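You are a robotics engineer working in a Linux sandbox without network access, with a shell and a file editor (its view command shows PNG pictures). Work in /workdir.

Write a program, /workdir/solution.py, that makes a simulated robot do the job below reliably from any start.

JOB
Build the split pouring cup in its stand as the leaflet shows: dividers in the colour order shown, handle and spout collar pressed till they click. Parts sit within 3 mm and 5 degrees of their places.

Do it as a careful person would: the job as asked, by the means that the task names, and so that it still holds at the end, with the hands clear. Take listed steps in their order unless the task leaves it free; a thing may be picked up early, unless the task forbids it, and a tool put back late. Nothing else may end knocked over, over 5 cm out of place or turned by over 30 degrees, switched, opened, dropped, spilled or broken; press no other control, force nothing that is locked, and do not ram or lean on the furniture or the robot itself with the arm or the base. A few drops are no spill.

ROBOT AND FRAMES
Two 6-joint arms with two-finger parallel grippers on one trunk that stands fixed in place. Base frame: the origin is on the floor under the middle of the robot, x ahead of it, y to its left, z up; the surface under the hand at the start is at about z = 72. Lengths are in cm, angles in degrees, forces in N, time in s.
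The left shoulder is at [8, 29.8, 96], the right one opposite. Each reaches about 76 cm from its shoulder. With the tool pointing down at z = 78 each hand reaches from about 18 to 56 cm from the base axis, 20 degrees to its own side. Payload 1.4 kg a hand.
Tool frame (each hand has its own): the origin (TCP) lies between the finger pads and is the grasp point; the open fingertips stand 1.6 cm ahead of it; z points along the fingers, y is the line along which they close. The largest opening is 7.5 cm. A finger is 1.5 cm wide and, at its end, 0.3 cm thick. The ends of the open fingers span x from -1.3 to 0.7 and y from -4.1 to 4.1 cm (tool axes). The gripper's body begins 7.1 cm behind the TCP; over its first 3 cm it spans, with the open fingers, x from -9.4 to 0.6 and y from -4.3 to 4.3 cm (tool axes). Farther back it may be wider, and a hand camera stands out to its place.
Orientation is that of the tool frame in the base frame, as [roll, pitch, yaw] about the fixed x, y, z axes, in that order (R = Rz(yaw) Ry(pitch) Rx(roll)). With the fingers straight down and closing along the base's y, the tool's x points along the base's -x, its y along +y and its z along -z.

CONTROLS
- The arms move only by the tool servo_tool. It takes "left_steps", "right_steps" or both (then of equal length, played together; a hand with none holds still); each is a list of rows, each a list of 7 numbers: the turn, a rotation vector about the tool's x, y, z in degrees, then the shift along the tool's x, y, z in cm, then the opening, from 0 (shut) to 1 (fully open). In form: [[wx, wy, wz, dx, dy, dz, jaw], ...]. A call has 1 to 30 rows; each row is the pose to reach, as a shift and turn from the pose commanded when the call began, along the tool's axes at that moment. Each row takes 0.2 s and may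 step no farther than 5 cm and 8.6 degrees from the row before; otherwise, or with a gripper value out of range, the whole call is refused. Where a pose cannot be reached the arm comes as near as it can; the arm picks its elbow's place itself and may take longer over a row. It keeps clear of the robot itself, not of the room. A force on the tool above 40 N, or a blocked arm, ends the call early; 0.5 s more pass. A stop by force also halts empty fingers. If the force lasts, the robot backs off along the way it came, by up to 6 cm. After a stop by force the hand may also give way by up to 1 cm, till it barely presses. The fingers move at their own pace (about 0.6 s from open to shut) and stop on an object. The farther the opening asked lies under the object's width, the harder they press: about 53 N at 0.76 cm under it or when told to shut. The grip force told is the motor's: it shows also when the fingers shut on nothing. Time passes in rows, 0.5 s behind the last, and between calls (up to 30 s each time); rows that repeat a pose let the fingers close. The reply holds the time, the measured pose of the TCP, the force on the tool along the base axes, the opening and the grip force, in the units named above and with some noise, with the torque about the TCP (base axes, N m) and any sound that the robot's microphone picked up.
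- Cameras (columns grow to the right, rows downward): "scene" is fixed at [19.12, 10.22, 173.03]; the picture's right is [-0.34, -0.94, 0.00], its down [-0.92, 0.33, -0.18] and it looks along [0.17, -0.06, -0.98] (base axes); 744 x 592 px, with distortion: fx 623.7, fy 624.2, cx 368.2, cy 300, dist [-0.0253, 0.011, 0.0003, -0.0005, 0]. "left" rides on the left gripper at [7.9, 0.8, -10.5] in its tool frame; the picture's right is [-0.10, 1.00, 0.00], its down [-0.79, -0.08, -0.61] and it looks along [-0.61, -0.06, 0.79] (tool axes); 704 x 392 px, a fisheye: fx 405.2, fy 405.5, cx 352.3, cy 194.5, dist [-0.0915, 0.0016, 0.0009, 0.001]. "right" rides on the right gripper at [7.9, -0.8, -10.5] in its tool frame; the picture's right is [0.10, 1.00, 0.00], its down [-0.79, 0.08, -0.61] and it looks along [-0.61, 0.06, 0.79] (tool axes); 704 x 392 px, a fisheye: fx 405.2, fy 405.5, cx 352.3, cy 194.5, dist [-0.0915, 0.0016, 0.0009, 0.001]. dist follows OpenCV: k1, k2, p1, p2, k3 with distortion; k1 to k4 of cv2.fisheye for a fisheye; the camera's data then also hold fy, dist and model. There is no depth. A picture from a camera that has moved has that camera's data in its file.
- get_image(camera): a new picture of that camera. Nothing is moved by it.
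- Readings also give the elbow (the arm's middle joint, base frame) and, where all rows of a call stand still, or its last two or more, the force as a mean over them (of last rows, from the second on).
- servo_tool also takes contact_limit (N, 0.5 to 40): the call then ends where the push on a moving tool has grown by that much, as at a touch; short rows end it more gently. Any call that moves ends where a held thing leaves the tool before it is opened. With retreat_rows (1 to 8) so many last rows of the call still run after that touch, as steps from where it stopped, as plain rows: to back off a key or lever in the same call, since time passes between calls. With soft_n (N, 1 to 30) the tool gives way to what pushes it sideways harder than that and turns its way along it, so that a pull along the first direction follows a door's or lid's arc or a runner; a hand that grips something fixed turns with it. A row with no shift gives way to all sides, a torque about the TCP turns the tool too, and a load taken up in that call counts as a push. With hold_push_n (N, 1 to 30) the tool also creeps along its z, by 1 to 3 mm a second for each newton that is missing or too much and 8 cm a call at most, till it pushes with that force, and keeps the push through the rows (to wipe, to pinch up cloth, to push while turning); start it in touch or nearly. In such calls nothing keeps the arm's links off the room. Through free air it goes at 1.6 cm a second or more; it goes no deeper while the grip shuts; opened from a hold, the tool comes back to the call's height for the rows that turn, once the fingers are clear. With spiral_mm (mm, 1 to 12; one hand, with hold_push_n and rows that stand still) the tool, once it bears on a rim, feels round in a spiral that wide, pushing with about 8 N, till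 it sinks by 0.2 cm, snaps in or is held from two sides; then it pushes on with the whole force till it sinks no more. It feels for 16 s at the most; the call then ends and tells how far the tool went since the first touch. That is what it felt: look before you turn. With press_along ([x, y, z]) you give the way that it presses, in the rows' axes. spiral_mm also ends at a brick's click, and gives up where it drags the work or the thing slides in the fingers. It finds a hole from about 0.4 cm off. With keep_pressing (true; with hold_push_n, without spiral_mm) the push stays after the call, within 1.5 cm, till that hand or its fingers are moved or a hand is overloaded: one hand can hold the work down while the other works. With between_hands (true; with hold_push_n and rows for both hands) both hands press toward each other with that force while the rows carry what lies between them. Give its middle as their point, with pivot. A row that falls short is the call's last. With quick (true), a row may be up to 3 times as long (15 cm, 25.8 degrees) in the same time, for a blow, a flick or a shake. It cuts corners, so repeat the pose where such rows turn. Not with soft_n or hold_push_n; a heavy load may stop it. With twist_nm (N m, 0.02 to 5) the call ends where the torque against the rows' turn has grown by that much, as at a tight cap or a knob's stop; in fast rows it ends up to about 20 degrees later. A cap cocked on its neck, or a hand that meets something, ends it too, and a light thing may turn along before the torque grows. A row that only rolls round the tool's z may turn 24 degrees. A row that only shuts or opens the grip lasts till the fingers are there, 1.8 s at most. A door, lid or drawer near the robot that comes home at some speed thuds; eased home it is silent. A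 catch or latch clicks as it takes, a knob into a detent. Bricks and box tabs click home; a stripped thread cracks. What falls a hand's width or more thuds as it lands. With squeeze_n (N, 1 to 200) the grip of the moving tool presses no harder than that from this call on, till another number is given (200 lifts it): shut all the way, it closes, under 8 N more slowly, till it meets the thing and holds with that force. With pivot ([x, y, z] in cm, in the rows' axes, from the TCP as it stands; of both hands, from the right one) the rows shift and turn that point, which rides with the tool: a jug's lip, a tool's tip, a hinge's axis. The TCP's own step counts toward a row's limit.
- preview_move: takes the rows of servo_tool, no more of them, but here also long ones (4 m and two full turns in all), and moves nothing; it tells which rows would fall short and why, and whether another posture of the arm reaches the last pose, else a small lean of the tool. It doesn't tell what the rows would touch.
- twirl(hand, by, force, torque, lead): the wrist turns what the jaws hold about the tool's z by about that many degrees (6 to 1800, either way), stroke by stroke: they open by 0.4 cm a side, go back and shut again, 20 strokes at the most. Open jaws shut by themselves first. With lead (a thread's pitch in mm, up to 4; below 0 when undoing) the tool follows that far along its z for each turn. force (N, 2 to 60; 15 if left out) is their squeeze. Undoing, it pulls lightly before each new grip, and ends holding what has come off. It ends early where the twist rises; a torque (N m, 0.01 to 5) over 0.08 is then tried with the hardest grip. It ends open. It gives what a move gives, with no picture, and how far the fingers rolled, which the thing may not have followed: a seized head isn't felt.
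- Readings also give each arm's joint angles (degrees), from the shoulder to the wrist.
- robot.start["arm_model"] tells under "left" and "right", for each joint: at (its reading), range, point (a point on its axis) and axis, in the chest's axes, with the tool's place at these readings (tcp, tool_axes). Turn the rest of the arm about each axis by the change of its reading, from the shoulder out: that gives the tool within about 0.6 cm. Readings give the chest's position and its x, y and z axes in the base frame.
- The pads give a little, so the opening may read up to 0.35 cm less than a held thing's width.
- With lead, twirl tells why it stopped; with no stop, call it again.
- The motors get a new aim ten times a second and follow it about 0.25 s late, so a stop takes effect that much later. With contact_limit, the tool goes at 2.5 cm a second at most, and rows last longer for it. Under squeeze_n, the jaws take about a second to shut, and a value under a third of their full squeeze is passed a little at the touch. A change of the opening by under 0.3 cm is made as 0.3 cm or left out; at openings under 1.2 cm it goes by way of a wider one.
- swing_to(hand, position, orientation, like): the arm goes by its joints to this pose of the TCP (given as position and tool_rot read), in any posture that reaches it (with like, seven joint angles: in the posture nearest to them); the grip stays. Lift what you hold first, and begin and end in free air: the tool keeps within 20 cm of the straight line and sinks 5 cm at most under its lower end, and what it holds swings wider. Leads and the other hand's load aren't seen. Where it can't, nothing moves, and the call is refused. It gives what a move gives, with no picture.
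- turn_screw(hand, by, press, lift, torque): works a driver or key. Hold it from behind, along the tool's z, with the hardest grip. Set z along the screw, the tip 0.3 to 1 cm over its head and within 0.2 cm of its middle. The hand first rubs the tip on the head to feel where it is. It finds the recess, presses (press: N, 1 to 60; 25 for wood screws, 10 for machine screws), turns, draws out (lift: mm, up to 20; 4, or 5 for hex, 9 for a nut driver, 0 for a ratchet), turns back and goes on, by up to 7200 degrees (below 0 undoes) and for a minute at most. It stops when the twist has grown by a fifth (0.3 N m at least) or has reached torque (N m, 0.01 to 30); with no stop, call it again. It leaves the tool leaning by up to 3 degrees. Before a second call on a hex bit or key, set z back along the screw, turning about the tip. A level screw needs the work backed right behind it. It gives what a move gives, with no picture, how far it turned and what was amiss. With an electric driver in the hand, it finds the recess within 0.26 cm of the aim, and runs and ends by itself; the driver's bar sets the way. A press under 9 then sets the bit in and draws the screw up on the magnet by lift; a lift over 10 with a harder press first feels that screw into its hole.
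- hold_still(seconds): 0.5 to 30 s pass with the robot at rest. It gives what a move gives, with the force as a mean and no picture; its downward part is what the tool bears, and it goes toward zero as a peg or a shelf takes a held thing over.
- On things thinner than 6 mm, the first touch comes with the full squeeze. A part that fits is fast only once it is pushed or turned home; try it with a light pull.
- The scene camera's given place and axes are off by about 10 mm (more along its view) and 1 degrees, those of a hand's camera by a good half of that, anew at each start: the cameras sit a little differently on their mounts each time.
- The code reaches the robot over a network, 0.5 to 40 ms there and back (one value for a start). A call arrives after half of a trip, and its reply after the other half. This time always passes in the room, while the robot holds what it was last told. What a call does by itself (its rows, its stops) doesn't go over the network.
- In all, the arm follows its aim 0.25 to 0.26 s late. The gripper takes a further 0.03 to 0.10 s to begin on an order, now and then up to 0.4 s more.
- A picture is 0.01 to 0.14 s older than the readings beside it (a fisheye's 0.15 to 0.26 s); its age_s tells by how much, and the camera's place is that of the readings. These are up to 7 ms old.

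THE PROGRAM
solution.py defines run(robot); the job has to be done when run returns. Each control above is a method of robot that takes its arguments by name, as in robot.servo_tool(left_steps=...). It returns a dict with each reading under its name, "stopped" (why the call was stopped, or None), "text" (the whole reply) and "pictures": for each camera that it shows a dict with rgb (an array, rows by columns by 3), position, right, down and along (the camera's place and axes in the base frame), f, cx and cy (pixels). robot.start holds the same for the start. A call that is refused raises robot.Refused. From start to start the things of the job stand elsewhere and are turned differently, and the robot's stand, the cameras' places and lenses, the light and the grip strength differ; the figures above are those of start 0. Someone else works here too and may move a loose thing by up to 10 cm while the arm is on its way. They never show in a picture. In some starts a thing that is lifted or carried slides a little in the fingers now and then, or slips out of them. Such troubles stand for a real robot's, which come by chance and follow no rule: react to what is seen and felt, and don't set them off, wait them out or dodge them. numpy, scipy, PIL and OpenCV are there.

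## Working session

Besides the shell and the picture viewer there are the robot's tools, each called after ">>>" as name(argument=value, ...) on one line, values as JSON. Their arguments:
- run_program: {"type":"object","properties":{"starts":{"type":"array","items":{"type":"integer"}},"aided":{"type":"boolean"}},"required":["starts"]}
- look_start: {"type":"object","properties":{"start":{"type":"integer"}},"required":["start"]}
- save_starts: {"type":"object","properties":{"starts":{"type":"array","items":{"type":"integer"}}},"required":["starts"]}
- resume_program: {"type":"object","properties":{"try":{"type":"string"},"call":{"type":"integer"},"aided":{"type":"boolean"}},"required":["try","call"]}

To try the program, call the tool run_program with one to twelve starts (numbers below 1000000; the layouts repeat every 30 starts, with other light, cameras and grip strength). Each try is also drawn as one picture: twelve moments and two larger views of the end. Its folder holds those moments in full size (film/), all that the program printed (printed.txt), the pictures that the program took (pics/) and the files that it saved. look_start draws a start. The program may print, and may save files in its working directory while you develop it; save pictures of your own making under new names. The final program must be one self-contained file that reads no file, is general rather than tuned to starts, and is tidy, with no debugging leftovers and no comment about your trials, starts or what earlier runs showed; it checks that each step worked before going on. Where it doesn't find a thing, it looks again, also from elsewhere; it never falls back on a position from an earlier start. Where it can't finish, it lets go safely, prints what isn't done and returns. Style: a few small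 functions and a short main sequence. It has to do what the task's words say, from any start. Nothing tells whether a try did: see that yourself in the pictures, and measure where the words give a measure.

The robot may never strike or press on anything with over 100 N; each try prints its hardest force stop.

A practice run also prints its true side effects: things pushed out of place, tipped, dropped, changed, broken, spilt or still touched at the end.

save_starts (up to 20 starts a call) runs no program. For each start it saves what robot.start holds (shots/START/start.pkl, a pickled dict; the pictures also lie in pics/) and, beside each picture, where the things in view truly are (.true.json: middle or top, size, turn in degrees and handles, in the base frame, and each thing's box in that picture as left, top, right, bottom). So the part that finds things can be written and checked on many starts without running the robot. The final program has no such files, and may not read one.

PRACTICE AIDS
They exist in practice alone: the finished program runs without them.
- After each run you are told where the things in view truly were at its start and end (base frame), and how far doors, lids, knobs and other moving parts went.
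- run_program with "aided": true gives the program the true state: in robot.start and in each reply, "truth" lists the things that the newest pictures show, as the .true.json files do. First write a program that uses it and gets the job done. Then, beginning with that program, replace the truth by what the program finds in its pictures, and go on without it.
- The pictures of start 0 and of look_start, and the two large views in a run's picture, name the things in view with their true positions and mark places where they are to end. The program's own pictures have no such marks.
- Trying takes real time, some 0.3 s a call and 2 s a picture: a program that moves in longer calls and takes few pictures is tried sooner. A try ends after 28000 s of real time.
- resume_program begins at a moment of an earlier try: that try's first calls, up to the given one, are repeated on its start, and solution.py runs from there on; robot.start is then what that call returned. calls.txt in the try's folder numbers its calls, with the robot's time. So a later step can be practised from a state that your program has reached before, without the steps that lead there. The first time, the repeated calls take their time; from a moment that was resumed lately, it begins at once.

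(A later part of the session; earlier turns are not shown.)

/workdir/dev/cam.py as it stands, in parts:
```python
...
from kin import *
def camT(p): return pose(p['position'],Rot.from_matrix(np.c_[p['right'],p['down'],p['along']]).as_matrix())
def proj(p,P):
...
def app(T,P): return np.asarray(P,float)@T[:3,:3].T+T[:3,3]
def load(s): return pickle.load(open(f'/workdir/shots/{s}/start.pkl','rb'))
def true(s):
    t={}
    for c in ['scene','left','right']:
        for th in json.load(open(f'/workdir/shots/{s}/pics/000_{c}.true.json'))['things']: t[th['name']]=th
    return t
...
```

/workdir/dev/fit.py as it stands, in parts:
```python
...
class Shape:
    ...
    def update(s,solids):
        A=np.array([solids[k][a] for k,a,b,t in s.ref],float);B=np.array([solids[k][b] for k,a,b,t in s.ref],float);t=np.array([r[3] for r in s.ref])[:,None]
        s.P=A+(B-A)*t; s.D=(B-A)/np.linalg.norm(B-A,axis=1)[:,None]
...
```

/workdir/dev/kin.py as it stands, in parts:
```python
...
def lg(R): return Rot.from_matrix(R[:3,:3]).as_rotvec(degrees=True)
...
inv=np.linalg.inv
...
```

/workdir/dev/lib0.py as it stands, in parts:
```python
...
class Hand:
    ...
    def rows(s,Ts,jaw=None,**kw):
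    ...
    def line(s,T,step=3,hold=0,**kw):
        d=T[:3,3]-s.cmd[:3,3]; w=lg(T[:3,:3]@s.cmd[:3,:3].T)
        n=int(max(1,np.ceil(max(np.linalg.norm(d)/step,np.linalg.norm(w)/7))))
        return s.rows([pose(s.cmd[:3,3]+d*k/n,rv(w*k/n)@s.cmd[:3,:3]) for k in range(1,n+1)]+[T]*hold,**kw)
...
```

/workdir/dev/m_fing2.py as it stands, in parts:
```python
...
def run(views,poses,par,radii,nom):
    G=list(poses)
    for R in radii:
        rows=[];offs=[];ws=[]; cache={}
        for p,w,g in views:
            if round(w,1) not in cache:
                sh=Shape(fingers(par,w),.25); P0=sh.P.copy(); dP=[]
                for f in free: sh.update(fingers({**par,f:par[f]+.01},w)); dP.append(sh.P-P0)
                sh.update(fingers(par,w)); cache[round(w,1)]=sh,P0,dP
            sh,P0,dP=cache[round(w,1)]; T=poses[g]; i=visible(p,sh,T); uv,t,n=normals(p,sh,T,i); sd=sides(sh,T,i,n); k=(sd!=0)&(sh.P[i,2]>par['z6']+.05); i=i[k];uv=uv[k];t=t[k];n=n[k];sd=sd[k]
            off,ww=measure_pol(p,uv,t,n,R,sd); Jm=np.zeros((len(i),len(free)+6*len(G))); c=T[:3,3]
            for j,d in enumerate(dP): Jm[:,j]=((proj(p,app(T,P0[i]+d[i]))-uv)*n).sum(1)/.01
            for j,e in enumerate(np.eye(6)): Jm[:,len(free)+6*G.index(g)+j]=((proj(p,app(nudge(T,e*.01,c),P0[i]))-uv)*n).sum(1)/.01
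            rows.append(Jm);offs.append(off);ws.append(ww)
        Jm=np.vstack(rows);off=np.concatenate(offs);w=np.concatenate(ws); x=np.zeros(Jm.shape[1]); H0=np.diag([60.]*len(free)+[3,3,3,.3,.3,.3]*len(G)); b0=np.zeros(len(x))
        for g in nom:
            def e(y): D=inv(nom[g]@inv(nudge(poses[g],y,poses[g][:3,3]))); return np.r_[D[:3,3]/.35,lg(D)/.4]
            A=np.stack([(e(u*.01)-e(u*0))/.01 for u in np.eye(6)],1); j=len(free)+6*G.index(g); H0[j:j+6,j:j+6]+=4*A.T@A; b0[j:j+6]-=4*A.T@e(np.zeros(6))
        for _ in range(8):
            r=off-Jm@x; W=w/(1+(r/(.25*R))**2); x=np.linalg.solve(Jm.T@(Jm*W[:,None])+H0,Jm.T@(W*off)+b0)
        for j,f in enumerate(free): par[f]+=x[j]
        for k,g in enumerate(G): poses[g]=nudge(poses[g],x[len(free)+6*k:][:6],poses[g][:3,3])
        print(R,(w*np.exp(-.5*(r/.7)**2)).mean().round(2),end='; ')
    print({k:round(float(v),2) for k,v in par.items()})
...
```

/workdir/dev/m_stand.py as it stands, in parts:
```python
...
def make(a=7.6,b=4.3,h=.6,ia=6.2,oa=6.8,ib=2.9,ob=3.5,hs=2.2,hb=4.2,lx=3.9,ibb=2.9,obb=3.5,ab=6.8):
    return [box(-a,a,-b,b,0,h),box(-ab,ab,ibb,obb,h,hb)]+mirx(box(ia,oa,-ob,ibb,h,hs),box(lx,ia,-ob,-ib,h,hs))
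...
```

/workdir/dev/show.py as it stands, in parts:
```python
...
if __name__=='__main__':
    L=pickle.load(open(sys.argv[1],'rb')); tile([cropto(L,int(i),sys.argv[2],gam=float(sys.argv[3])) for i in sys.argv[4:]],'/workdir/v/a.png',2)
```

```bash
mkdir -p /workdir/src; cd /workdir; python3 - <<'E'
import pickle,sys; sys.path.insert(0,'dev')
from cam import *
for h in ('left','right'):
    L=pickle.load(open(f'runs/008_start26/log_{h}.pkl','rb'))
    X=[inv(l['T'])@camT(l['p']) for l in L]
    print(h,np.median([x[:3,3] for x in X],0).round(3),np.std([x[:3,3] for x in X],0).round(3),np.median([lg(x) for x in X],0).round(2),np.std([lg(x) for x in X],0).round(2))
print(L[0]['p']['right'],L[0]['p']['position'])
st=load(0); print(st['arm_model'])
print(set((load(s)['pictures']['left']['f'],load(s)['pictures']['left']['rgb'].shape) for s in range(30)))
E
cat > src/a_geometry.py <<'E'
import itertools

import cv2
import numpy as np
from numpy.linalg import inv, norm
from scipy.spatial import ConvexHull
from scipy.spatial.transform import Rotation


# ---------------------------------------------------------------- geometry
# Poses are 4x4 matrices. A twist is a shift (cm) and a rotation vector (degrees).

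def turn(vector):
    return cv2.Rodrigues(np.radians(np.asarray(vector, float)))[0]


def pose(position=(0, 0, 0), rotation=(0, 0, 0)):
    T = np.eye(4)
    T[:3, :3] = rotation if np.ndim(rotation) == 2 else turn(rotation)
    T[:3, 3] = position
    return T


def moved(twist):
    return pose(twist[:3], twist[3:])


def twist_of(T):
    return np.r_[T[:3, 3], Rotation.from_matrix(T[:3, :3]).as_rotvec(degrees=True)]


def apply(T, points):
    return np.asarray(points, float) @ T[:3, :3].T + T[:3, 3]


def unit(v):
    return v / (norm(v, axis=-1, keepdims=True) + 1e-12)


def spread(shift, angle):
    """Covariance of a twist with these standard deviations."""
    return np.diag(np.r_[np.ones(3) * shift, np.ones(3) * angle] ** 2)


def carried(cov, T):
    """Covariance of a twist, given in the frame that T maps from, in the frame it maps to."""
    A = np.kron(np.eye(2), T[:3, :3])
    A[:3, 3:] = np.radians(np.cross(T[:3, 3], T[:3, :3].T).T)
    return A @ cov @ A.T


def box(x0, x1, y0, y1, z0, z1):
    return np.array(list(itertools.product((x0, x1), (y0, y1), (z0, z1))), float)


def mirrored(axis, *solids):
    return [s * np.where(np.arange(3) == axis, k, 1) for s in solids for k in (1, -1)]


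class Shape:
    """A union of convex solids, with points along its edges."""

    def __init__(self, solids, tint=None, step=0.35):
        self.solids, self.tint = solids, tint
        planes, points, ways = [], [], []
        for corners in solids:
            hull = ConvexHull(corners)
            faces = hull.equations
            planes.append(faces[np.unique(faces.round(4) + 0, axis=0, return_index=True)[1]])
            for (i, k), j in np.ndenumerate(hull.neighbors):
                if j > i and faces[i, :3] @ faces[j, :3] < 0.985:
                    a, b = corners[np.delete(hull.simplices[i], k)]
                    n = max(1, round(norm(b - a) / step))
                    points += [a + (b - a) * (t + 0.5) / n for t in range(n)]
                    ways += [unit(b - a)] * n
        most = max(map(len, planes))
        self.planes = np.array([np.resize(p, (most, 4)) for p in planes], np.float32)
        points, ways = np.array(points), np.array(ways)
        u = unit(np.cross(ways, [0.31, 0.57, 0.76]))
        ring = [np.cos(a) * u + np.sin(a) * np.cross(ways, u) for a in np.arange(24) * np.pi / 12]
        inside = sum(self.distance(points + 0.03 * r) < 1e-5 for r in ring)
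        real = (inside != 12) & (inside < 22)
        self.points, self.ways = points[real], ways[real]

    def heights(self, points):
        flat = self.planes.reshape(-1, 4)
        values = flat[:, :3] @ np.float32(points).reshape(-1, 3).T + flat[:, 3:]
        return values.reshape(*self.planes.shape[:2], -1)

    def distance(self, points):
        """Lower bound of each point's distance from the shape; negative inside."""
        return self.heights(points).max(1).min(0)

    def hides(self, points, eye, grow=-0.01):
        a, b = self.heights(points) - grow, self.heights(eye) - grow
        crossing = a / (a - b + 1e-9)
        enter = np.where(a > b, crossing, 0).max(1)
        leave = np.where(a <= b, crossing, 1).min(1)
        return (np.maximum(enter, 0) < np.minimum(leave, 1)).any(0)
E
cat > src/c_vision.py <<'E'
# ---------------------------------------------------------------- vision

class Picture:
    """A fisheye picture of a hand camera."""

    def __init__(self, data):
        self.rgb = np.float32(data['rgb'])
        self.size = np.array(self.rgb.shape[1::-1])
        self.focal = np.array([data['f'], data['fy']], np.float32)
        self.centre = np.array([data['cx'], data['cy']], np.float32)
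        self.lens = np.float32(data['dist'])
        axes = Rotation.from_matrix(np.c_[data['right'], data['down'], data['along']])
        self.pose = pose(data['position'], axes.as_matrix())
        self.light = cv2.GaussianBlur((self.rgb / 128) ** 2.2, (0, 0), 0.5)
        logs = np.log(cv2.GaussianBlur(self.rgb, (0, 0), 0.9) + 8)
        chroma = logs[..., ::2] - logs[..., 1:2]
        grey = norm(chroma, axis=2) < np.percentile(norm(chroma, axis=2), 60)
        self.chroma = chroma - np.median(chroma[grey], axis=0)
        self.blockers = []

    def project(self, points):
        r = np.hypot(points[..., 0], points[..., 1]) + 1e-9
        angle = np.arctan2(r, points[..., 2])
        bent = angle * (1 + angle ** 2 * np.polyval(self.lens[::-1], angle ** 2))
        return points[..., :2] * (bent / r)[..., None] * self.focal + self.centre

    def likeness(self, tint):
        """How well each pixel matches a colour, from 0 to 1."""
        if tint is None:
            return np.ones(self.rgb.shape[:2], np.float32)
        off = norm(self.chroma - np.float32(tint), axis=2) / (0.3 * norm(tint) + 0.1)
        return np.float32(np.exp(-0.5 * off ** 4))

    def visible(self, shape, T, blockers=()):
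        """Indices of the shape's edge points in plain view; T maps it into the camera's frame."""
        points = apply(T, shape.points)
        pixels = self.project(points)
        seen = np.flatnonzero((points[:, 2] > 1) & ((pixels > 3) & (pixels < self.size - 4)).all(1))
        for other, place in [*self.blockers, *blockers]:
            back = inv(place)
            seen = seen[~other.hides(apply(back, points[seen]), back[:3, 3], 0.08)]
        return seen[~shape.hides(shape.points[seen], inv(T)[:3, 3])]

    def outline(self, shape, T, seen):
        """Pixels and normals of these edge points."""
        pixels = self.project(apply(T, shape.points[seen]))
        along = unit(self.project(apply(T, shape.points[seen] + 0.01 * shape.ways[seen])) - pixels)
        return pixels, along[:, ::-1] * [-1, 1]

    def edges(self, pixels, normals, reach, likeness):
        """Offsets and strengths of the clearest edges met along each normal."""
        steps = np.arange(-reach - 2, reach + 2.1, 0.5)
        sideways = np.arange(-4, 5, 2)[:, None] * normals[:, None, None, ::-1] * [1, -1]
        grid = pixels[:, None, None] + steps[:, None, None] * normals[:, None, None] + sideways
        grid = np.float32(grid).reshape(len(pixels), -1, 2)
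        light, match = (
            cv2.remap(image, grid, None, cv2.INTER_CUBIC, borderMode=cv2.BORDER_REPLICATE)
            .reshape(len(pixels), len(steps), 5, -1).mean(2) for image in (self.light, likeness))
        slope = norm(light[:, 2:] - light[:, :-2], axis=2)
        a, b, c = slope[:, 2:-4], slope[:, 3:-3], slope[:, 4:-2]
        contrast = 34 * b / (light[:, 4:-4].max(2).clip(0) + 0.01) ** 0.55
        strength = (1 - np.exp(-(contrast - 0.7).clip(0) / 2.5)) * (b >= a) * (b > c)
        strength *= np.maximum(match[:, :-8, 0], match[:, 8:, 0]).clip(0, 1)
        offsets = steps[4:-4] + 0.25 * (a - c) / np.minimum(a - 2 * b + c, -1e-6)
        best = np.argsort(-strength, axis=1)[:, :2 + int(reach) // 2]
        return np.take_along_axis(offsets, best, 1), np.take_along_axis(strength, best, 1)


def linearise(picture, shape, T, blockers, reach):
    """Edge offsets round the shape's outline, and how a twist of the shape changes them."""
    seen = picture.visible(shape, T, blockers)
    if len(seen) < 4:
        return np.zeros((1, 6)), np.zeros((1, 2 + int(reach) // 2)), np.zeros((1, 2 + int(reach) // 2))
    pixels, normals = picture.outline(shape, T, seen)
    shifted = [picture.project(apply(T @ moved(d), shape.points[seen])) for d in 0.01 * np.eye(6)]
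    slopes = np.stack([((s - pixels) * normals).sum(1) / 0.01 for s in shifted], 1)
    return (slopes, *picture.edges(pixels, normals, reach, picture.likeness(shape.tint)))


def align(slopes, offsets, strengths, starts, mean, cov, widths):
    """Lets each starting twist settle on the edges; gives the best one, its information and score."""
    prior, x = inv(cov), starts
    outer = (slopes[:, :, None] * slopes[:, None, :]).reshape(len(slopes), -1)
    for width in widths:
        pull = strengths * np.exp(-0.5 * ((offsets - (x @ slopes.T)[..., None]) / width) ** 2)
        share = pull / (pull.sum(2, keepdims=True) + 0.3) / (2 * width) ** 2
        info = (share.sum(2) @ outer).reshape(-1, 6, 6)
        x = np.linalg.solve(info + prior, ((share * offsets).sum(2) @ slopes + prior @ mean)[..., None])[..., 0]
    support = pull.max(2).sum(1)
    best = np.argmax(support - (((x - mean) @ prior) * (x - mean)).sum(1))
    return x[best], info[best] + prior, support[best]


class Sighting:
    """A fitted pose, its covariance, and how many edge points, and which share of them, bear it out."""

    def __init__(self, T, cov, support=0.0, score=0.0):
        self.T, self.cov, self.support, self.score = T, cov, support, score


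def fit(shape, views, guess, cov, reach=9):
    """Fits a shape to pictures. A view is (picture, map from the guess's frame to the camera, blockers)."""
    T, random = guess, np.random.default_rng(0)
    for reach, tries, widths in ((reach, 40, (2.5, 2, 2, 1.5, 1.5, 1.2, 1, 1)), (4, 12, (1.5, 1.2, 1, 1, 0.8, 0.8)),
                                 (2, 1, (0.8, 0.7, 0.7, 0.7))):
        parts = [linearise(picture, shape, frame @ T, blockers, reach) for picture, frame, blockers in views]
        slopes, offsets, strengths = (np.vstack(p) for p in zip(*parts))
        near = inv(inv(cov) + slopes.T @ slopes / len(slopes) * 20 / reach ** 2)
        starts = random.multivariate_normal(np.zeros(6), near, tries) * (np.arange(tries) > 0)[:, None]
        x, info, support = align(slopes, offsets, strengths, starts, twist_of(inv(T) @ guess), cov, widths)
        T = T @ moved(x)
    return Sighting(T, inv(info), support, support / max(len(slopes), 20))
E
cat > dev/env.py <<'E'
import sys,glob,pickle,json,time,os
for _f in sorted(glob.glob('/workdir/src/*.py')): exec(compile(open(_f).read(),_f,'exec'))
np.set_printoptions(precision=2,suppress=True,linewidth=170)
def load(s): return pickle.load(open(f'/workdir/shots/{s}/start.pkl','rb'))
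def true(s):
    t={}
    for c in ['scene','left','right']:
        for th in json.load(open(f'/workdir/shots/{s}/pics/000_{c}.true.json'))['things']: t[th['name']]=th
    return t
def truthT(th): return pose(th['centre'],[0,0,th['yaw']])
def zoom(p,bx,k,gam=1):
    x0,y0,x1,y1=bx; M=np.array([[k,0,-k*x0],[0,k,-k*y0]],float)
    im=cv2.warpAffine(np.uint8(p.rgb[...,::-1]),M,(int((x1-x0)*k),int((y1-y0)*k)),flags=cv2.INTER_CUBIC)
    return np.ascontiguousarray((255*(im/255.)**gam).astype(np.uint8))
def overlay(p,items,size=(630,480),bx=None,gam=.7,dots=True,text=None,grid=False,m=12):
    if bx is None:
        uv=np.vstack([p.project(apply(T,sh.points)) for sh,T in items]); bx=np.r_[np.clip(uv.min(0)-m,0,p.size-30),np.clip(uv.max(0)+m,30,p.size)]
    bx=np.array(bx,float); k=min(size[0]/(bx[2]-bx[0]),size[1]/(bx[3]-bx[1])); im=zoom(p,bx,k,gam)
    for j,(sh,T) in enumerate(items):
        i=p.visible(sh,T,items[:j]+items[j+1:])
        if len(i)<1 or not dots: continue
        uv,n=p.outline(sh,T,i); off,w=p.edges(uv,n,2,p.likeness(sh.tint)); g=(w*np.exp(-.5*(off/.8)**2)).max(1)
        for a,nn,ww in zip(uv,n,g):
            a=(a-bx[:2])*k; tt=nn[::-1]*[1,-1]; col=(0,255,0) if ww>.25 else (0,0,255)
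            cv2.line(im,tuple(np.round((a-tt*2)*16).astype(int)),tuple(np.round((a+tt*2)*16).astype(int)),col,1,cv2.LINE_AA,4)
    if grid:
        for x in range(int(bx[0]//20+1)*20,int(bx[2]),20): cv2.line(im,(int((x-bx[0])*k),0),(int((x-bx[0])*k),6),(0,255,255),1); cv2.putText(im,str(x),(int((x-bx[0])*k)-12,18),0,.4,(0,255,255),1)
        for y in range(int(bx[1]//20+1)*20,int(bx[3]),20): cv2.line(im,(0,int((y-bx[1])*k)),(6,int((y-bx[1])*k)),(0,255,255),1); cv2.putText(im,str(y),(8,int((y-bx[1])*k)+4),0,.4,(0,255,255),1)
    if text: cv2.putText(im,text,(3,im.shape[0]-5),0,.5,(0,255,255),1)
    return im
def tile(ims,out='/workdir/v/a.png',cols=3):
    h=max(i.shape[0] for i in ims);w=max(i.shape[1] for i in ims)
    ims=[cv2.copyMakeBorder(i,0,h-i.shape[0]+2,0,w-i.shape[1]+2,0) for i in ims]
    while len(ims)%cols: ims.append(ims[0]*0)
    cv2.imwrite(out,np.vstack([np.hstack(ims[i:i+cols]) for i in range(0,len(ims),cols)]))
def bundle(make,par,free,views,tint=None,reaches=(6,5,4,3,3,2,2),sd=.25,step=.3,verbose=True,pcov=None):
    """views: list of [picture,T] or [picture,T,blockers]; fits the free dimensions and every pose"""
    par=dict(par)
    for R in reaches:
        sh=Shape(make(**par),tint,step); dP=[]
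        def attach(sh):
            S=sh.solids; out=[]
            A=np.array([s[a] for s in S for a in range(len(s)) for b in range(a)]);B=np.array([s[b] for s in S for a in range(len(s)) for b in range(a)])
            L=norm(B-A,axis=1)+1e-9; D=(B-A)/L[:,None]; t=((sh.points[:,None]-A)*D).sum(2); d=norm(sh.points[:,None]-A-t[...,None]*D,axis=2)+(t<0)+(t>L)+(1-abs(sh.ways@D.T))
            j=d.argmin(1); return j,(t[np.arange(len(j)),j]/L[j])[:,None]
        j,t=attach(sh)
        for f in free:
            S=make(**{**par,f:par[f]+.01}); A=np.array([s[a] for s in S for a in range(len(s)) for b in range(a)]);B=np.array([s[b] for s in S for a in range(len(s)) for b in range(a)])
            dP.append(A[j]+(B[j]-A[j])*t-sh.points)
        nv=len(views); rows=[];O=[];W=[]
        for k,v in enumerate(views):
            p,T=v[:2]; bl=v[2] if len(v)>2 else (); i=p.visible(sh,T,bl); uv,n=p.outline(sh,T,i); Jp,off,w=linearise(p,sh,T,bl,R)
            Jm=np.zeros((len(Jp),len(free)+6*nv)); Jm[:,len(free)+6*k:][:,:6]=Jp
            if len(i)>=4:
                for a,d in enumerate(dP): Jm[:,a]=((p.project(apply(T,sh.points[i]+d[i]))-uv)*n).sum(1)/.01
            rows.append(Jm);O.append(off);W.append(w)
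        Jm=np.vstack(rows);off=np.vstack(O);w=np.vstack(W); x=np.zeros(Jm.shape[1]); P=np.diag([1/sd**2]*len(free)+[3,3,3,.5,.5,.5]*nv)
        for wd in np.array([.5,.45,.4,.35,.3,.3,.3,.3])*R+.1:
            pull=w*np.exp(-.5*((off-(Jm@x)[:,None])/wd)**2); sh_=pull/(pull.sum(1,keepdims=True)+.3)/wd**2
            H=Jm.T@(Jm*sh_.sum(1)[:,None])+P; x=np.linalg.solve(H,Jm.T@(sh_*off).sum(1))
        for a,f in enumerate(free): par[f]+=x[a]
        for k,v in enumerate(views): v[1]=v[1]@moved(x[len(free)+6*k:][:6])
    s=np.sqrt(np.diag(inv(H)))
    if verbose: print(' '.join('%s=%.2f(%.2f)'%(f,par[f],s[j]) for j,f in enumerate(free)),'score',pull.max(1).mean().round(3))
    return par
E
cat > dev/m_gauge.py <<'E'
exec(open('/workdir/dev/env.py').read())
par,poses=pickle.load(open('v/fposes.pkl','rb'))
def fingers(w,**par):
    Zs=[par['z0'],0.5,-1.2,-2.8,-4.0,par['z5'],par['z6']]; S=[]
    for k,z in enumerate(Zs):
        u=(1.6-z)/7.1; xf=par['xf0']+u*(par['xf1']-par['xf0']); yi=par['yi0']+u*(par['yi1']-par['yi0'])
        S.append([[x,y+w/2,z] for x in (xf,par[f'xb{k}']) for y in (yi,par[f'yo{k}'])])
    return mirrored(1,*[np.array(a+b) for a,b in zip(S,S[1:])])
par['z0']=1.6
sh=Shape(fingers(7.5,**par),(0,0),.25); k=sh.points[:,2]>-6.1; sh.points=sh.points[k]; sh.ways=sh.ways[k]
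NOM={'left':pose([7.95,.78,-10.48],[-28.45,-31.38,91.78]),'right':pose([7.95,-.78,-10.48],[-30.6,-27.7,81.05])}
ims=[];res={'left':[],'right':[]};out=[]
for s in range(30):
    st=load(s)
    for h in ('left','right'):
        p=Picture(st['pictures'][h]); T0=inv(NOM[h])@pose([-.5,0,0]); best=None; rng=np.random.default_rng(0)
        cov=carried(spread(.6,.7),inv(T0))
        for tr in range(25):
            T=T0@moved(rng.multivariate_normal(np.zeros(6),cov*.7)*(tr>0)); f=fit(sh,[(p,np.eye(4),())],T,cov,reach=14)
            if best is None or f.score>best.score: best=f
        X=inv(best.T); res[h].append(np.r_[X[:3,3]-NOM[h][:3,3],twist_of(X@inv(NOM[h]))[3:],best.score]); out.append((s,h,best.T))
        if s<6: ims.append(overlay(p,[(sh,best.T)],bx=(0,0,704,392),size=(630,400),text='%d %s %.2f'%(s,h,best.score)))
for h in res: r=np.array(res[h]); print(h,np.median(r,0),r.std(0)); print(r[:,-1])
tile(ims); pickle.dump(out,open('v/gauge.pkl','wb'))
E
time python3 dev/m_gauge.py
```

```text
left [  8.15    0.742 -10.322] [0.022 0.008 0.004] [-28.42 -31.29  91.69] [0.02 0.02 0.03]
right [  7.976  -0.724 -10.578] [0.044 0.054 0.037] [-30.6  -27.66  81.09] [0.06 0.03 0.04]
[-0.2674  0.9635 -0.008 ] [ 24.42 -27.34  97.88]
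{'left': {'at': [4.61, 22.93, 0.0, 85.61, 71.13, 90.3, 4.07], 'range': [[-148.0, 173.0], [-88.0, 118.0], [0.0, 0.0], [2.0, 175.0], [-88.0, 88.0], [2.0, 178.0], [-118.0, 118.0]], 'point': [[6.0, 30.0, -4.09], [7.99, 29.84, 0.0], [7.99, 29.84, 0.0], [18.25, 29.01, 24.31], [43.3, 26.99, 22.21], [47.28, 26.67, 14.84], [43.37, 27.0, 11.28]], 'axis': [[0.0, 0.0, -1.0], [0.0804, 0.9968, 0.0], [0.0, 0.0, 0.0], [0.0804, 0.9968, 0.0], [0.0804, 0.9968, 0.0], [0.9967, -0.0804, 0.0058], [-0.0062, -0.0048, 1.0]], 'slides': [False, False, False, False, False, False, False], 'tcp': [39.05, 27.11, -1.84], 'tool_axes': [[-0.9999, 0.0094, -0.0062], [0.0094, 0.9999, 0.0048], [0.0062, 0.0048, -1.0]]}, 'right': {'at': [46.34, 21.47, 0.0, 87.68, 70.54, 90.37, 46.03], 'range': [[-148.0, 173.0], [-88.0, 118.0], [0.0, 0.0], [2.0, 175.0], [-88.0, 88.0], [2.0, 178.0], [-118.0, 118.0]], 'point': [[6.0, -30.0, -4.09], [7.38, -28.55, 0.0], [7.38, -28.55, 0.0], [14.05, -21.56, 24.57], [31.39, -3.39, 22.2], [34.14, -0.51, 14.82], [31.45, -3.37, 11.27]], 'axis': [[0.0, 0.0, 1.0], [-0.7235, 0.6904, 0.0], [0.0, 0.0, 0.0], [-0.7235, 0.6904, 0.0], [-0.7235, 0.6904, 0.0], [-0.6904, -0.7234, -0.0053], [0.0084, -0.0006, -1.0]], 'slides': [False, False, False, False, False, False, False], 'tcp': [27.16, -3.4, -1.87], 'tool_axes': [[-1.0, -0.0054, -0.0084], [-0.0054, 1.0, -0.0007], [0.0084, -0.0006, -1.0]]}}
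{(405.2, (392, 704, 3))}
left [0.62 0.12 0.12 0.19 1.   0.24 0.61] [0.44 0.32 0.6  0.35 0.36 0.35 0.07]
[0.7  0.65 0.4  0.54 0.56 0.63 0.66 0.68 0.41 0.65 0.58 0.62 0.56 0.59 0.68 0.5  0.65 0.56 0.57 0.61 0.58 0.63 0.65 0.68 0.56 0.61 0.64 0.65 0.59 0.6 ]
right [ 0.69 -0.11  0.04 -0.43  0.57 -0.36  0.61] [0.42 0.32 0.6  0.34 0.36 0.4  0.07]
[0.62 0.63 0.7  0.51 0.56 0.52 0.57 0.68 0.56 0.62 0.5  0.59 0.5  0.63 0.6  0.52 0.61 0.65 0.44 0.61 0.61 0.37 0.65 0.62 0.48 0.63 0.66 0.66 0.53 0.61]
real	0m50.822s
user	0m50.992s
sys	0m0.040s
```

View /workdir/v/a.png

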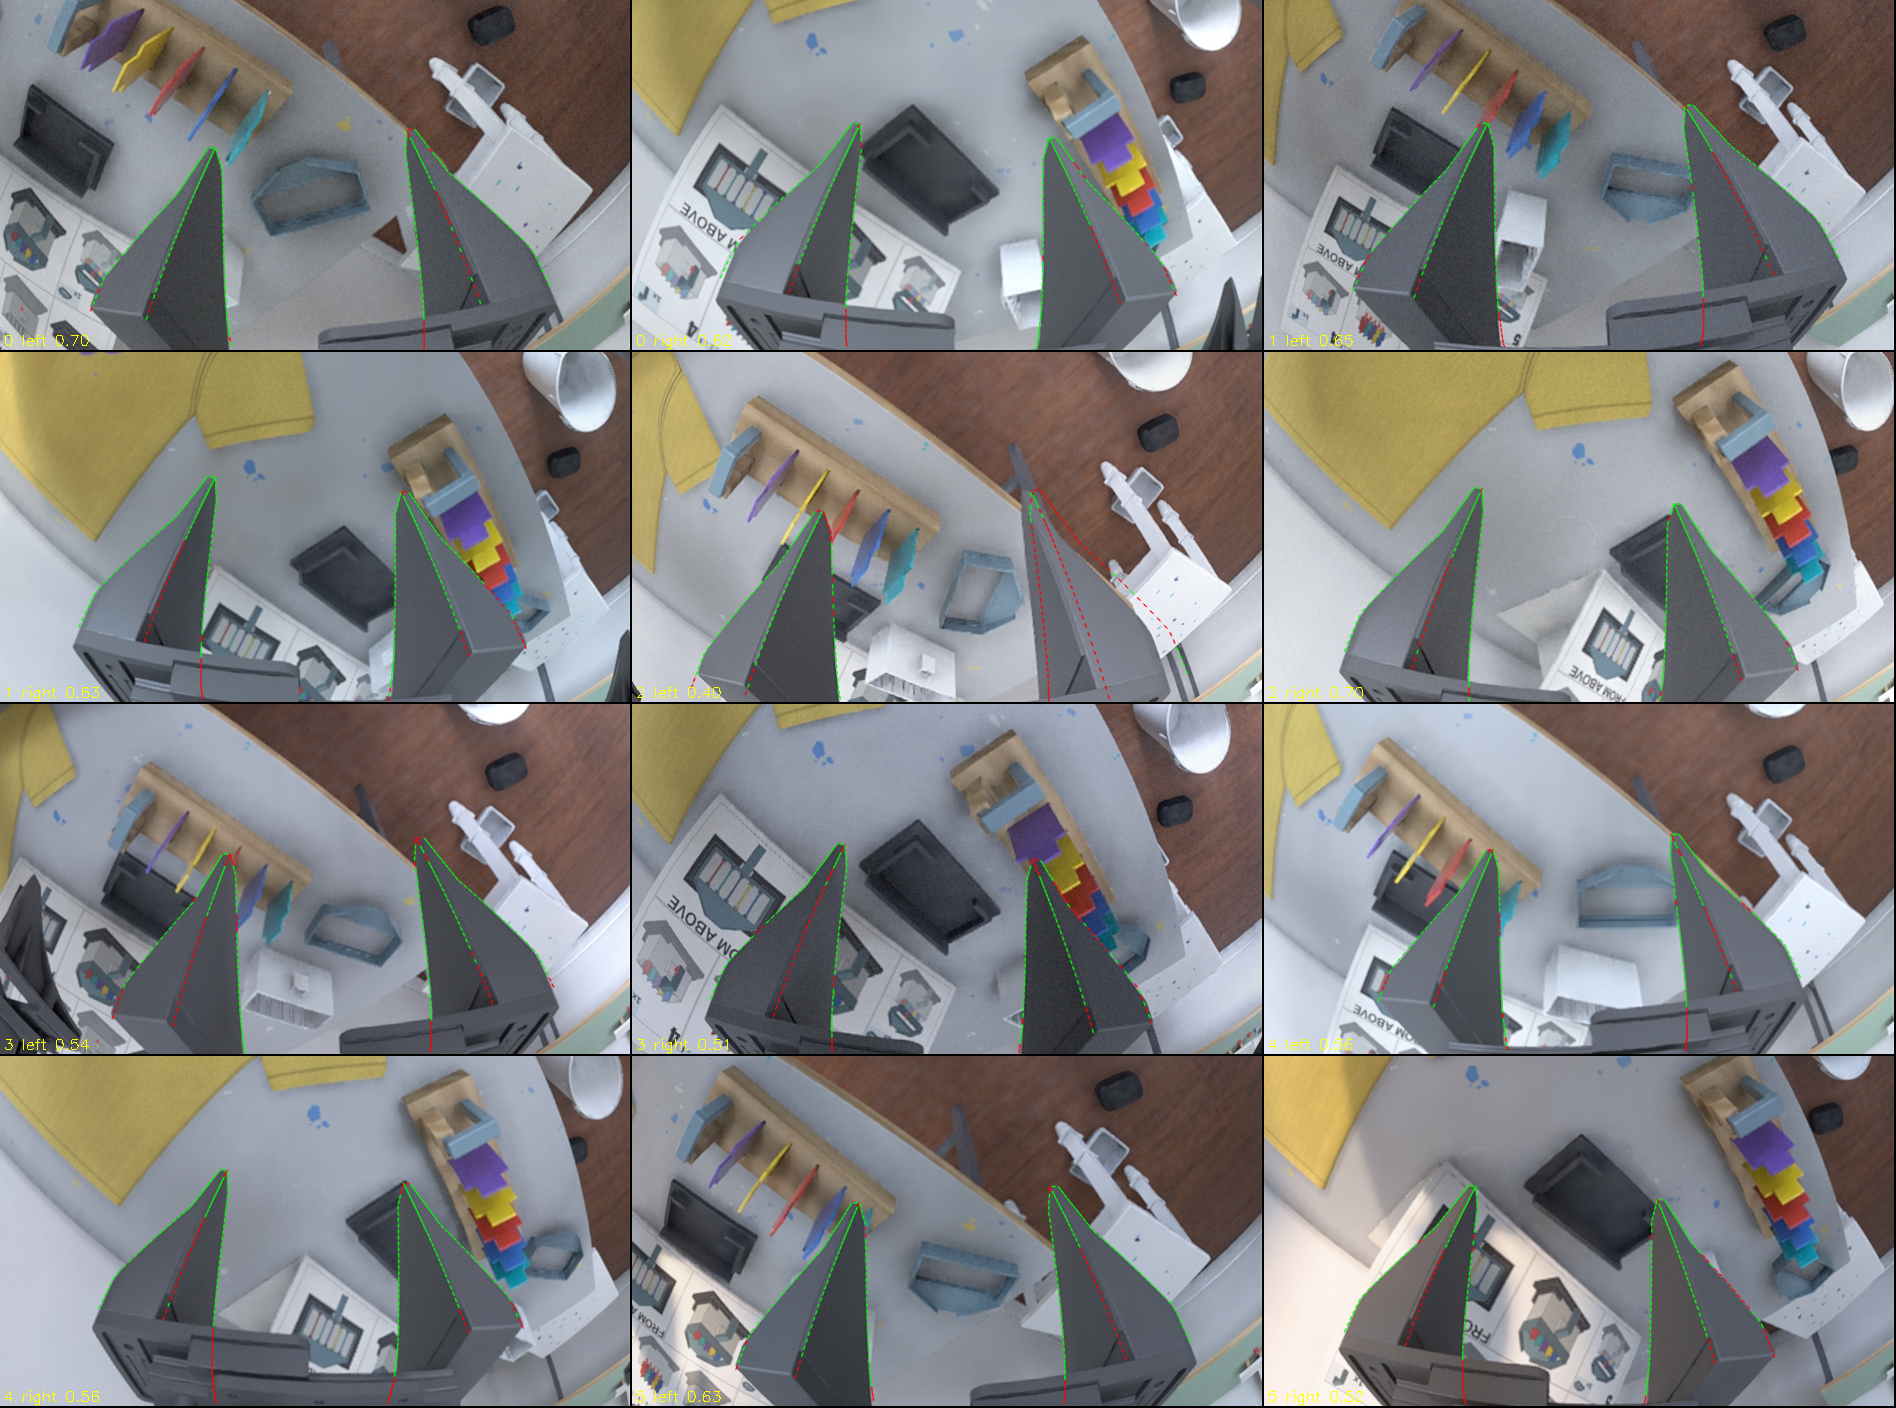

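```bash
cd /workdir; python3 - <<'E'
s=open('src/c_vision.py').read()
s=s.replace("""        self.blockers = []
""","""        self.blockers, self.maps = [], {}
""")
s=s.replace('''        if tint is None:
            return np.ones(self.rgb.shape[:2], np.float32)
        off = norm(self.chroma - np.float32(tint), axis=2) / (0.3 * norm(tint) + 0.1)
        return np.float32(np.exp(-0.5 * off ** 4))
''','''        if tint is None:
            return np.ones(self.rgb.shape[:2], np.float32)
        if tint not in self.maps:
            off = norm(self.chroma - np.float32(tint), axis=2) / (0.3 * norm(tint) + 0.1)
            self.maps[tint] = np.float32(np.exp(-0.5 * off ** 4))
        return self.maps[tint]

    def edge_maps(self, tint):
        """For twelve directions, at half size: how near an edge of a thing of that colour is."""
        if ('edges', tint) not in self.maps:
            soft = cv2.GaussianBlur(self.rgb, (0, 0), 1.2)
            gx, gy = cv2.Sobel(soft, -1, 1, 0) / 8, cv2.Sobel(soft, -1, 0, 1) / 8
            xx, xy, yy = (cv2.GaussianBlur(p.mean(2), (0, 0), 1) for p in (gx * gx, gx * gy, gy * gy))
            strength = 1 - np.exp(-(np.hypot(xx - yy, 2 * xy) ** 0.5 - 0.5).clip(0) / 2)
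            strength *= cv2.dilate(self.likeness(tint), np.ones((5, 5)))
            strength, angle = strength[::2, ::2], 0.5 * np.arctan2(2 * xy, xx - yy)[::2, ::2]
            maps = np.array([
                cv2.GaussianBlur(cv2.dilate(strength * np.cos(angle - a) ** 16, np.ones((3, 3))), (0, 0), 1.3)
                for a in np.float32(np.arange(12) * np.pi / 12)])
            self.maps['edges', tint] = np.pad(maps - maps.mean(0), ((0, 0), (1, 1), (1, 1)))
        return self.maps['edges', tint]
''')
s+='''

def rank(shape, view, T, moves):
    """A rough score for each of many small moves of the shape from the pose T."""
    picture, frame, blockers = view
    seen = picture.visible(shape, frame @ T, blockers)
    if len(seen) < 10:
        return np.zeros(len(moves))
    some = seen[::1 + len(seen) // 120]
    normals = picture.outline(shape, frame @ T, some)[1]
    channel = np.round(np.arctan2(normals[:, 1], normals[:, 0]) * 12 / np.pi).astype(int) % 12
    places = np.float32(frame @ T @ moves)
    points = np.float32(shape.points[some]) @ places[:, :3, :3].transpose(0, 2, 1) + places[:, None, :3, 3]
    maps = picture.edge_maps(shape.tint)
    cells = (picture.project(points) / 2 + 1.5).astype(int).clip(0, np.array(maps.shape[:0:-1]) - 1)
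    return maps[channel, cells[..., 1], cells[..., 0]].mean(1) * len(seen) ** 0.5


def scatter(cov, count, seed=0):
    twists = np.random.default_rng(seed).multivariate_normal(np.zeros(6), cov, count)
    moves = np.tile(np.eye(4), (count, 1, 1))
    moves[1:, :3, :3] = Rotation.from_rotvec(twists[1:, 3:], degrees=True).as_matrix()
    moves[1:, :3, 3] = twists[1:, :3]
    return moves


def locate(shape, views, guess, cov, tries=4):
    """Like fit, for a guess that may be off by many pixels."""
    moves, found = scatter(cov * 1.5, 5000), []
    for k in np.argsort(-sum(rank(shape, view, guess, moves) for view in views))[:tries]:
        T = guess @ moves[k]
        for seed, shrink in enumerate((0.2, 0.05)):
            closer = scatter(cov * shrink, 600, seed)
            T = T @ closer[np.argmax(sum(rank(shape, view, T, closer) for view in views))]
        found.append(fit(shape, views, guess, cov, start=T))
    return max(found, key=lambda sighting: sighting.support)
'''
s=s.replace("def fit(shape, views, guess, cov, reach=9):","def fit(shape, views, guess, cov, start=None):").replace("T, random = guess, np.random","T, random = guess if start is None else start, np.random").replace("in ((reach, 40,","in ((9, 40,")
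open('src/c_vision.py','w').write(s)
s=open('dev/env.py').read()
s=s.replace("""        for wd in np""","""        b0=np.zeros(len(x))
        for k,(m,c) in (pcov or {}).items():
            o=len(free)+6*k; P[o:o+6,o:o+6]=inv(c); b0[o:o+6]=inv(c)@twist_of(inv(views[k][1])@m)
        for wd in np""").replace("Jm.T@(sh_*off).sum(1))","Jm.T@(sh_*off).sum(1)+b0)")
open('dev/env.py','w').write(s)
E
cat > dev/m_gauge2.py <<'E'
exec(open('/workdir/dev/env.py').read())
par,poses=pickle.load(open('v/fposes.pkl','rb'))
for k in par:
    if k[0]=='x': par[k]-=.7
def fingers(w=7.5,**par):
    Zs=[par['z0'],0.5,-1.2,-2.8,-4.0,par['z5'],par['z6']]; S=[]
    for k,z in enumerate(Zs):
        u=(1.6-z)/7.1; xf=par['xf0']+u*(par['xf1']-par['xf0']); yi=par['yi0']+u*(par['yi1']-par['yi0'])
        S.append([[x,y+w/2,z] for x in (xf,par[f'xb{k}']) for y in (yi,par[f'yo{k}'])])
    return mirrored(1,*[np.array(a+b) for a,b in zip(S,S[1:])])
par['z0']=1.6
NOM={'left':pose([7.95,.78,-10.48],[-28.45,-31.38,91.78]),'right':pose([7.95,-.78,-10.48],[-30.6,-27.7,81.05])}
palm=Shape([box(-9.4,.3,-5,5,-10,-5.0)])
sh=Shape(fingers(**par),(0,0),.25); V=[];pc={}; t0=time.time()
for s in range(30):
    st=load(s)
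    for h in ('left','right'):
        p=Picture(st['pictures'][h]); T0=inv(NOM[h]); cov=carried(spread(.5,.5),NOM[h])
        f=locate(sh,[(p,np.eye(4),[(palm,T0)])],T0,cov); print('%.2f'%f.score,end=' ')
        if f.score>.55: pc[len(V)]=(T0,cov*.3); V.append([p,f.T,[(palm,f.T)],h])
print(time.time()-t0)
for k in (4,5,6,7,8):
    LR=pickle.load(open('runs/008_start26/log_right.pkl','rb')); V.append([Picture(LR[k]['p']),poses[k]@pose([.7,0,0]),(),'side'])
par=bundle(fingers,par,[k for k in par if k not in ('z0','z6')],V,(0,0),reaches=(4,3,3,3,2,2),pcov=pc,step=.25)
for h in NOM:
    r=np.array([np.r_[inv(v[1])[:3,3]-NOM[h][:3,3],twist_of(inv(v[1])@inv(NOM[h]))[3:]] for v in V if v[3]==h]); print(h,np.median(r,0),r.std(0))
sh=Shape(fingers(**par),(0,0),.2)
tile([overlay(v[0],[(sh,v[1])],size=(630,400)) for v in V[:4]+V[-5:]])
E
time python3 dev/m_gauge2.py
```

```text
0.62 0.58 0.64 0.57 0.59 0.65 0.45 0.53 0.57 0.59 0.58 0.52 0.64 0.60 0.65 0.62 0.65 0.57 0.60 0.60 0.56 0.44 0.54 0.60 0.54 0.48 0.54 0.61 0.69 0.63 0.51 0.56 0.64 0.58 0.57 0.61 0.52 0.45 0.62 0.64 0.62 0.61 0.60 0.54 0.61 0.64 0.64 0.61 0.54 0.50 0.59 0.60 0.64 0.61 0.59 0.60 0.61 0.51 0.56 0.59 11.312528610229492
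xb0=-0.29(0.04) yo0=0.34(0.01) xb1=-1.64(0.04) yo1=0.52(0.00) xb2=-3.20(0.04) yo2=0.87(0.01) xb3=-4.63(0.04) yo3=1.57(0.01) xb4=-6.16(0.04) yo4=2.08(0.01) xb5=-8.45(0.04) yo5=2.43(0.01) xb6=-9.65(0.05) yo6=2.43(0.01) xf0=0.68(0.04) xf1=0.64(0.04) yi0=-0.02(0.00) yi1=0.40(0.01) z5=-4.91(0.00) score 0.65
left [ 0.03  0.    0.15 -0.03  0.08 -0.14] [0.47 0.41 0.44 0.31 0.27 0.24]
right [ 0.04 -0.   -0.02 -0.1  -0.16  0.12] [0.43 0.31 0.65 0.29 0.3  0.32]
real	0m14.272s
user	0m15.724s
sys	0m0.572s
```

View /workdir/v/a.png

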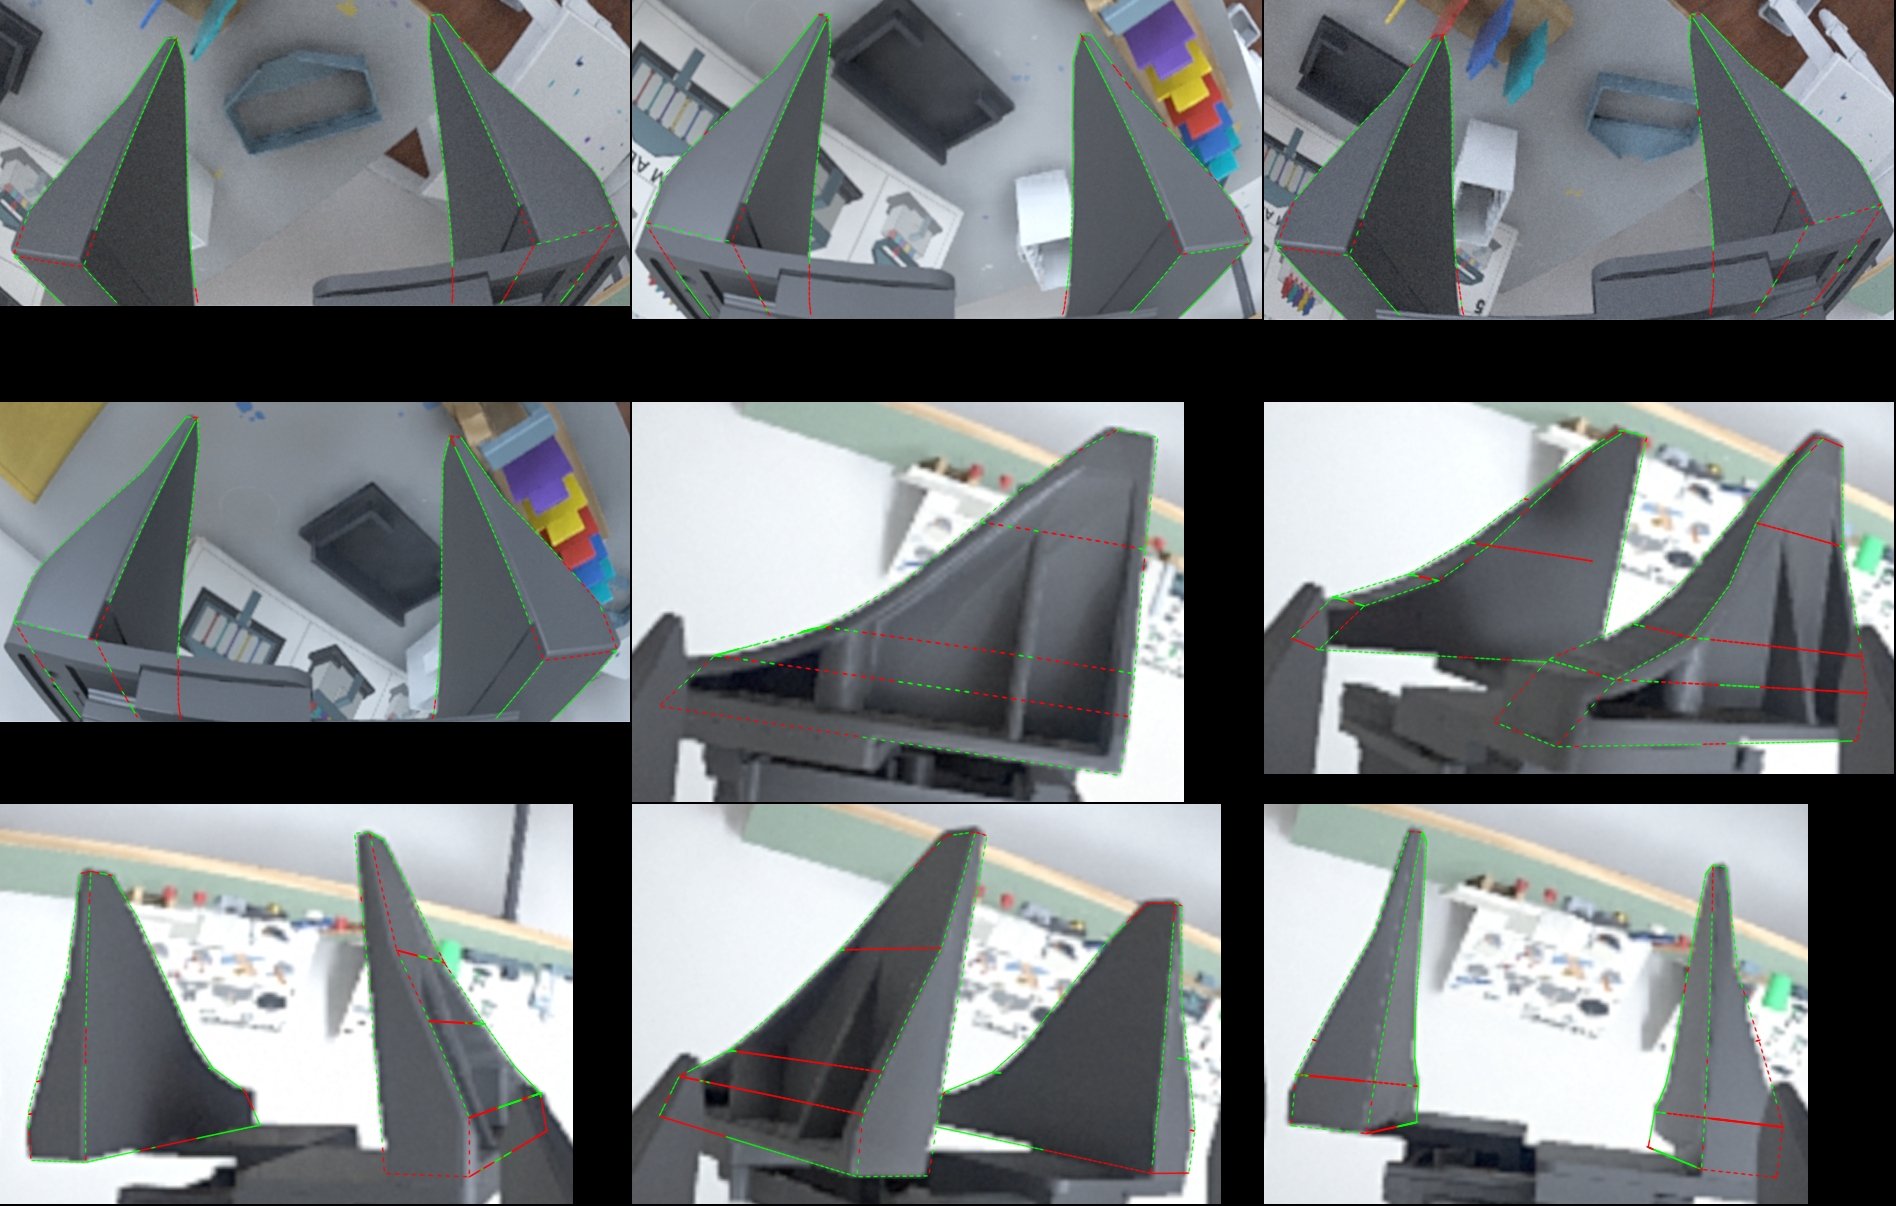

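```bash
cd /workdir; cat > src/b_models.py <<'E'
# ---------------------------------------------------------------- shapes (cm)

GREY = (0.0, 0.0)
FINGER = ((1.6, -0.29, 0.34), (0.5, -1.64, 0.52), (-1.2, -3.2, 0.87), (-2.8, -4.63, 1.57),
          (-4.0, -6.16, 2.08), (-4.91, -8.45, 2.43), (-6.2, -9.4, 2.43))  # z, back, thickness


@functools.lru_cache(None)
def fingers(width):
    cuts = [[(x, y + width / 2, z) for x in (0.67, back) for y in (0.075 - 0.059 * z, thick)]
            for z, back, thick in FINGER]
    return Shape(mirrored(1, *(np.array(a + b) for a, b in zip(cuts, cuts[1:]))), GREY, 0.25)


PALM = Shape([box(-9.4, 0.5, -4.6, 4.6, -10, -5.2)], step=9)
E
sed -i 's/^import itertools/import functools\nimport itertools/' src/a_geometry.py
cat > dev/old.py <<'E'
exec(open('/workdir/dev/env.py').read())
def oldlog(f,h='left'):
    L=pickle.load(open(f,'rb')); P=[Picture(l['p']) for l in L]
    T0=inv(P[0].pose)@L[0]['T']; cov=carried(spread(.5,.4),inv(T0))
    g=locate(fingers(7.5),[(p,np.eye(4),[(PALM,T0)]) for p in P[:4]],T0,cov); print('mount',inv(g.T)[:3,3],g.score)
    for p,l in zip(P,L): p.blockers=[(fingers(7.5),g.T),(PALM,g.T)]; p.pose=l['T']@inv(g.T); p.tool=l['T']
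    t={}
    for l in L: t.update({x['name']:x for x in l['truth']})
    return P,t
def find(sh,p,Tw,sd=1.0,ang=2.5,bl=()):
    T=inv(p.pose)@Tw; cov=carried(spread(sd,ang),inv(Tw)@p.tool)
    return locate(sh,[(p,np.eye(4),bl)],T,cov,tries=6)
E
cat > dev/m_stand.py <<'E'
exec(open('/workdir/dev/old.py').read())
P,t=oldlog('runs/006_start26/log_left.pkl')
def make(a=7.6,b=4.3,h=.8,ia=6.2,oa=6.8,ib=2.9,ob=3.5,hs=2.5,hb=4.2,lx=3.7,ibb=2.9,obb=3.5,ab=6.8):
    return [box(-a,a,-b,b,0,h),box(-oa,oa,ibb,obb,h,hb)]+mirrored(0,box(ia,oa,-ob,ibb,h,hs),box(lx,ia,-ob,-ib,h,hs))
par=dict(a=7.6,b=4.3,h=.8,ia=6.2,oa=6.8,ib=2.9,ob=3.5,hs=2.5,hb=4.2,lx=3.7,ibb=2.9,obb=3.5)
for it in range(2):
    sh=Shape(make(**par),GREY); V=[]
    for i in (9,10,11,12,15,17,14,13,16):
        f=find(sh,P[i],truthT(t['cup stand'])@pose([0,0,-2.1])); print(i,round(f.score,2),end='; '); V.append([P[i],f.T])
    par=bundle(make,par,[k for k in par if k not in 'a'],V,GREY)
sh=Shape(make(**par),GREY)
tile([overlay(p,[(sh,T)],size=(630,440),gam=.5) for p,T in V])
for p,T in V: print(twist_of(inv(truthT(t['cup stand'])@pose([0,0,-2.1]))@p.pose@T))
E
time python3 dev/m_stand.py
```

```text
mount [  7.02   0.7  -10.19] 0.6301903557830527
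9 0.48; 10 0.47; 11 0.52; 12 0.52; 15 0.51; 17 0.46; 14 0.57; 13 0.57; 16 0.46; b=4.26(0.00) h=0.85(0.01) ia=6.18(0.01) oa=6.68(0.01) ib=2.83(0.01) ob=3.37(0.01) hs=2.29(0.01) hb=3.86(0.01) lx=3.52(0.01) ibb=2.85(0.01) obb=3.46(0.01) score 0.592
9 0.62; 10 0.56; 11 0.68; 12 0.67; 15 0.59; 17 0.56; 14 0.58; 13 0.62; 16 0.57; b=4.26(0.00) h=0.85(0.01) ia=6.18(0.01) oa=6.70(0.01) ib=2.84(0.01) ob=3.38(0.01) hs=2.31(0.01) hb=3.89(0.01) lx=3.54(0.01) ibb=2.83(0.01) obb=3.42(0.01) score 0.605
[ 0.38 -0.02  0.16  0.05 -1.91 -0.28]
[ 0.15  0.22  0.78  1.19 -2.76  0.21]
[ 0.2   0.04  0.4  -0.38 -1.85 -0.3 ]
[ 0.51  0.01  0.29  0.42 -2.01 -0.08]
[ 0.22  0.2   0.78  0.87 -1.96  0.7 ]
[ 0.15 -1.   -0.65 -2.   -1.18  0.93]
[ 0.17  0.05  0.85  1.   -2.13  1.2 ]
[ 0.46  0.47  0.3   1.78 -2.16 -0.24]
[ 0.1  -0.68 -0.82 -0.95 -2.22 -0.03]
real	0m6.918s
user	0m8.376s
sys	0m0.156s
```

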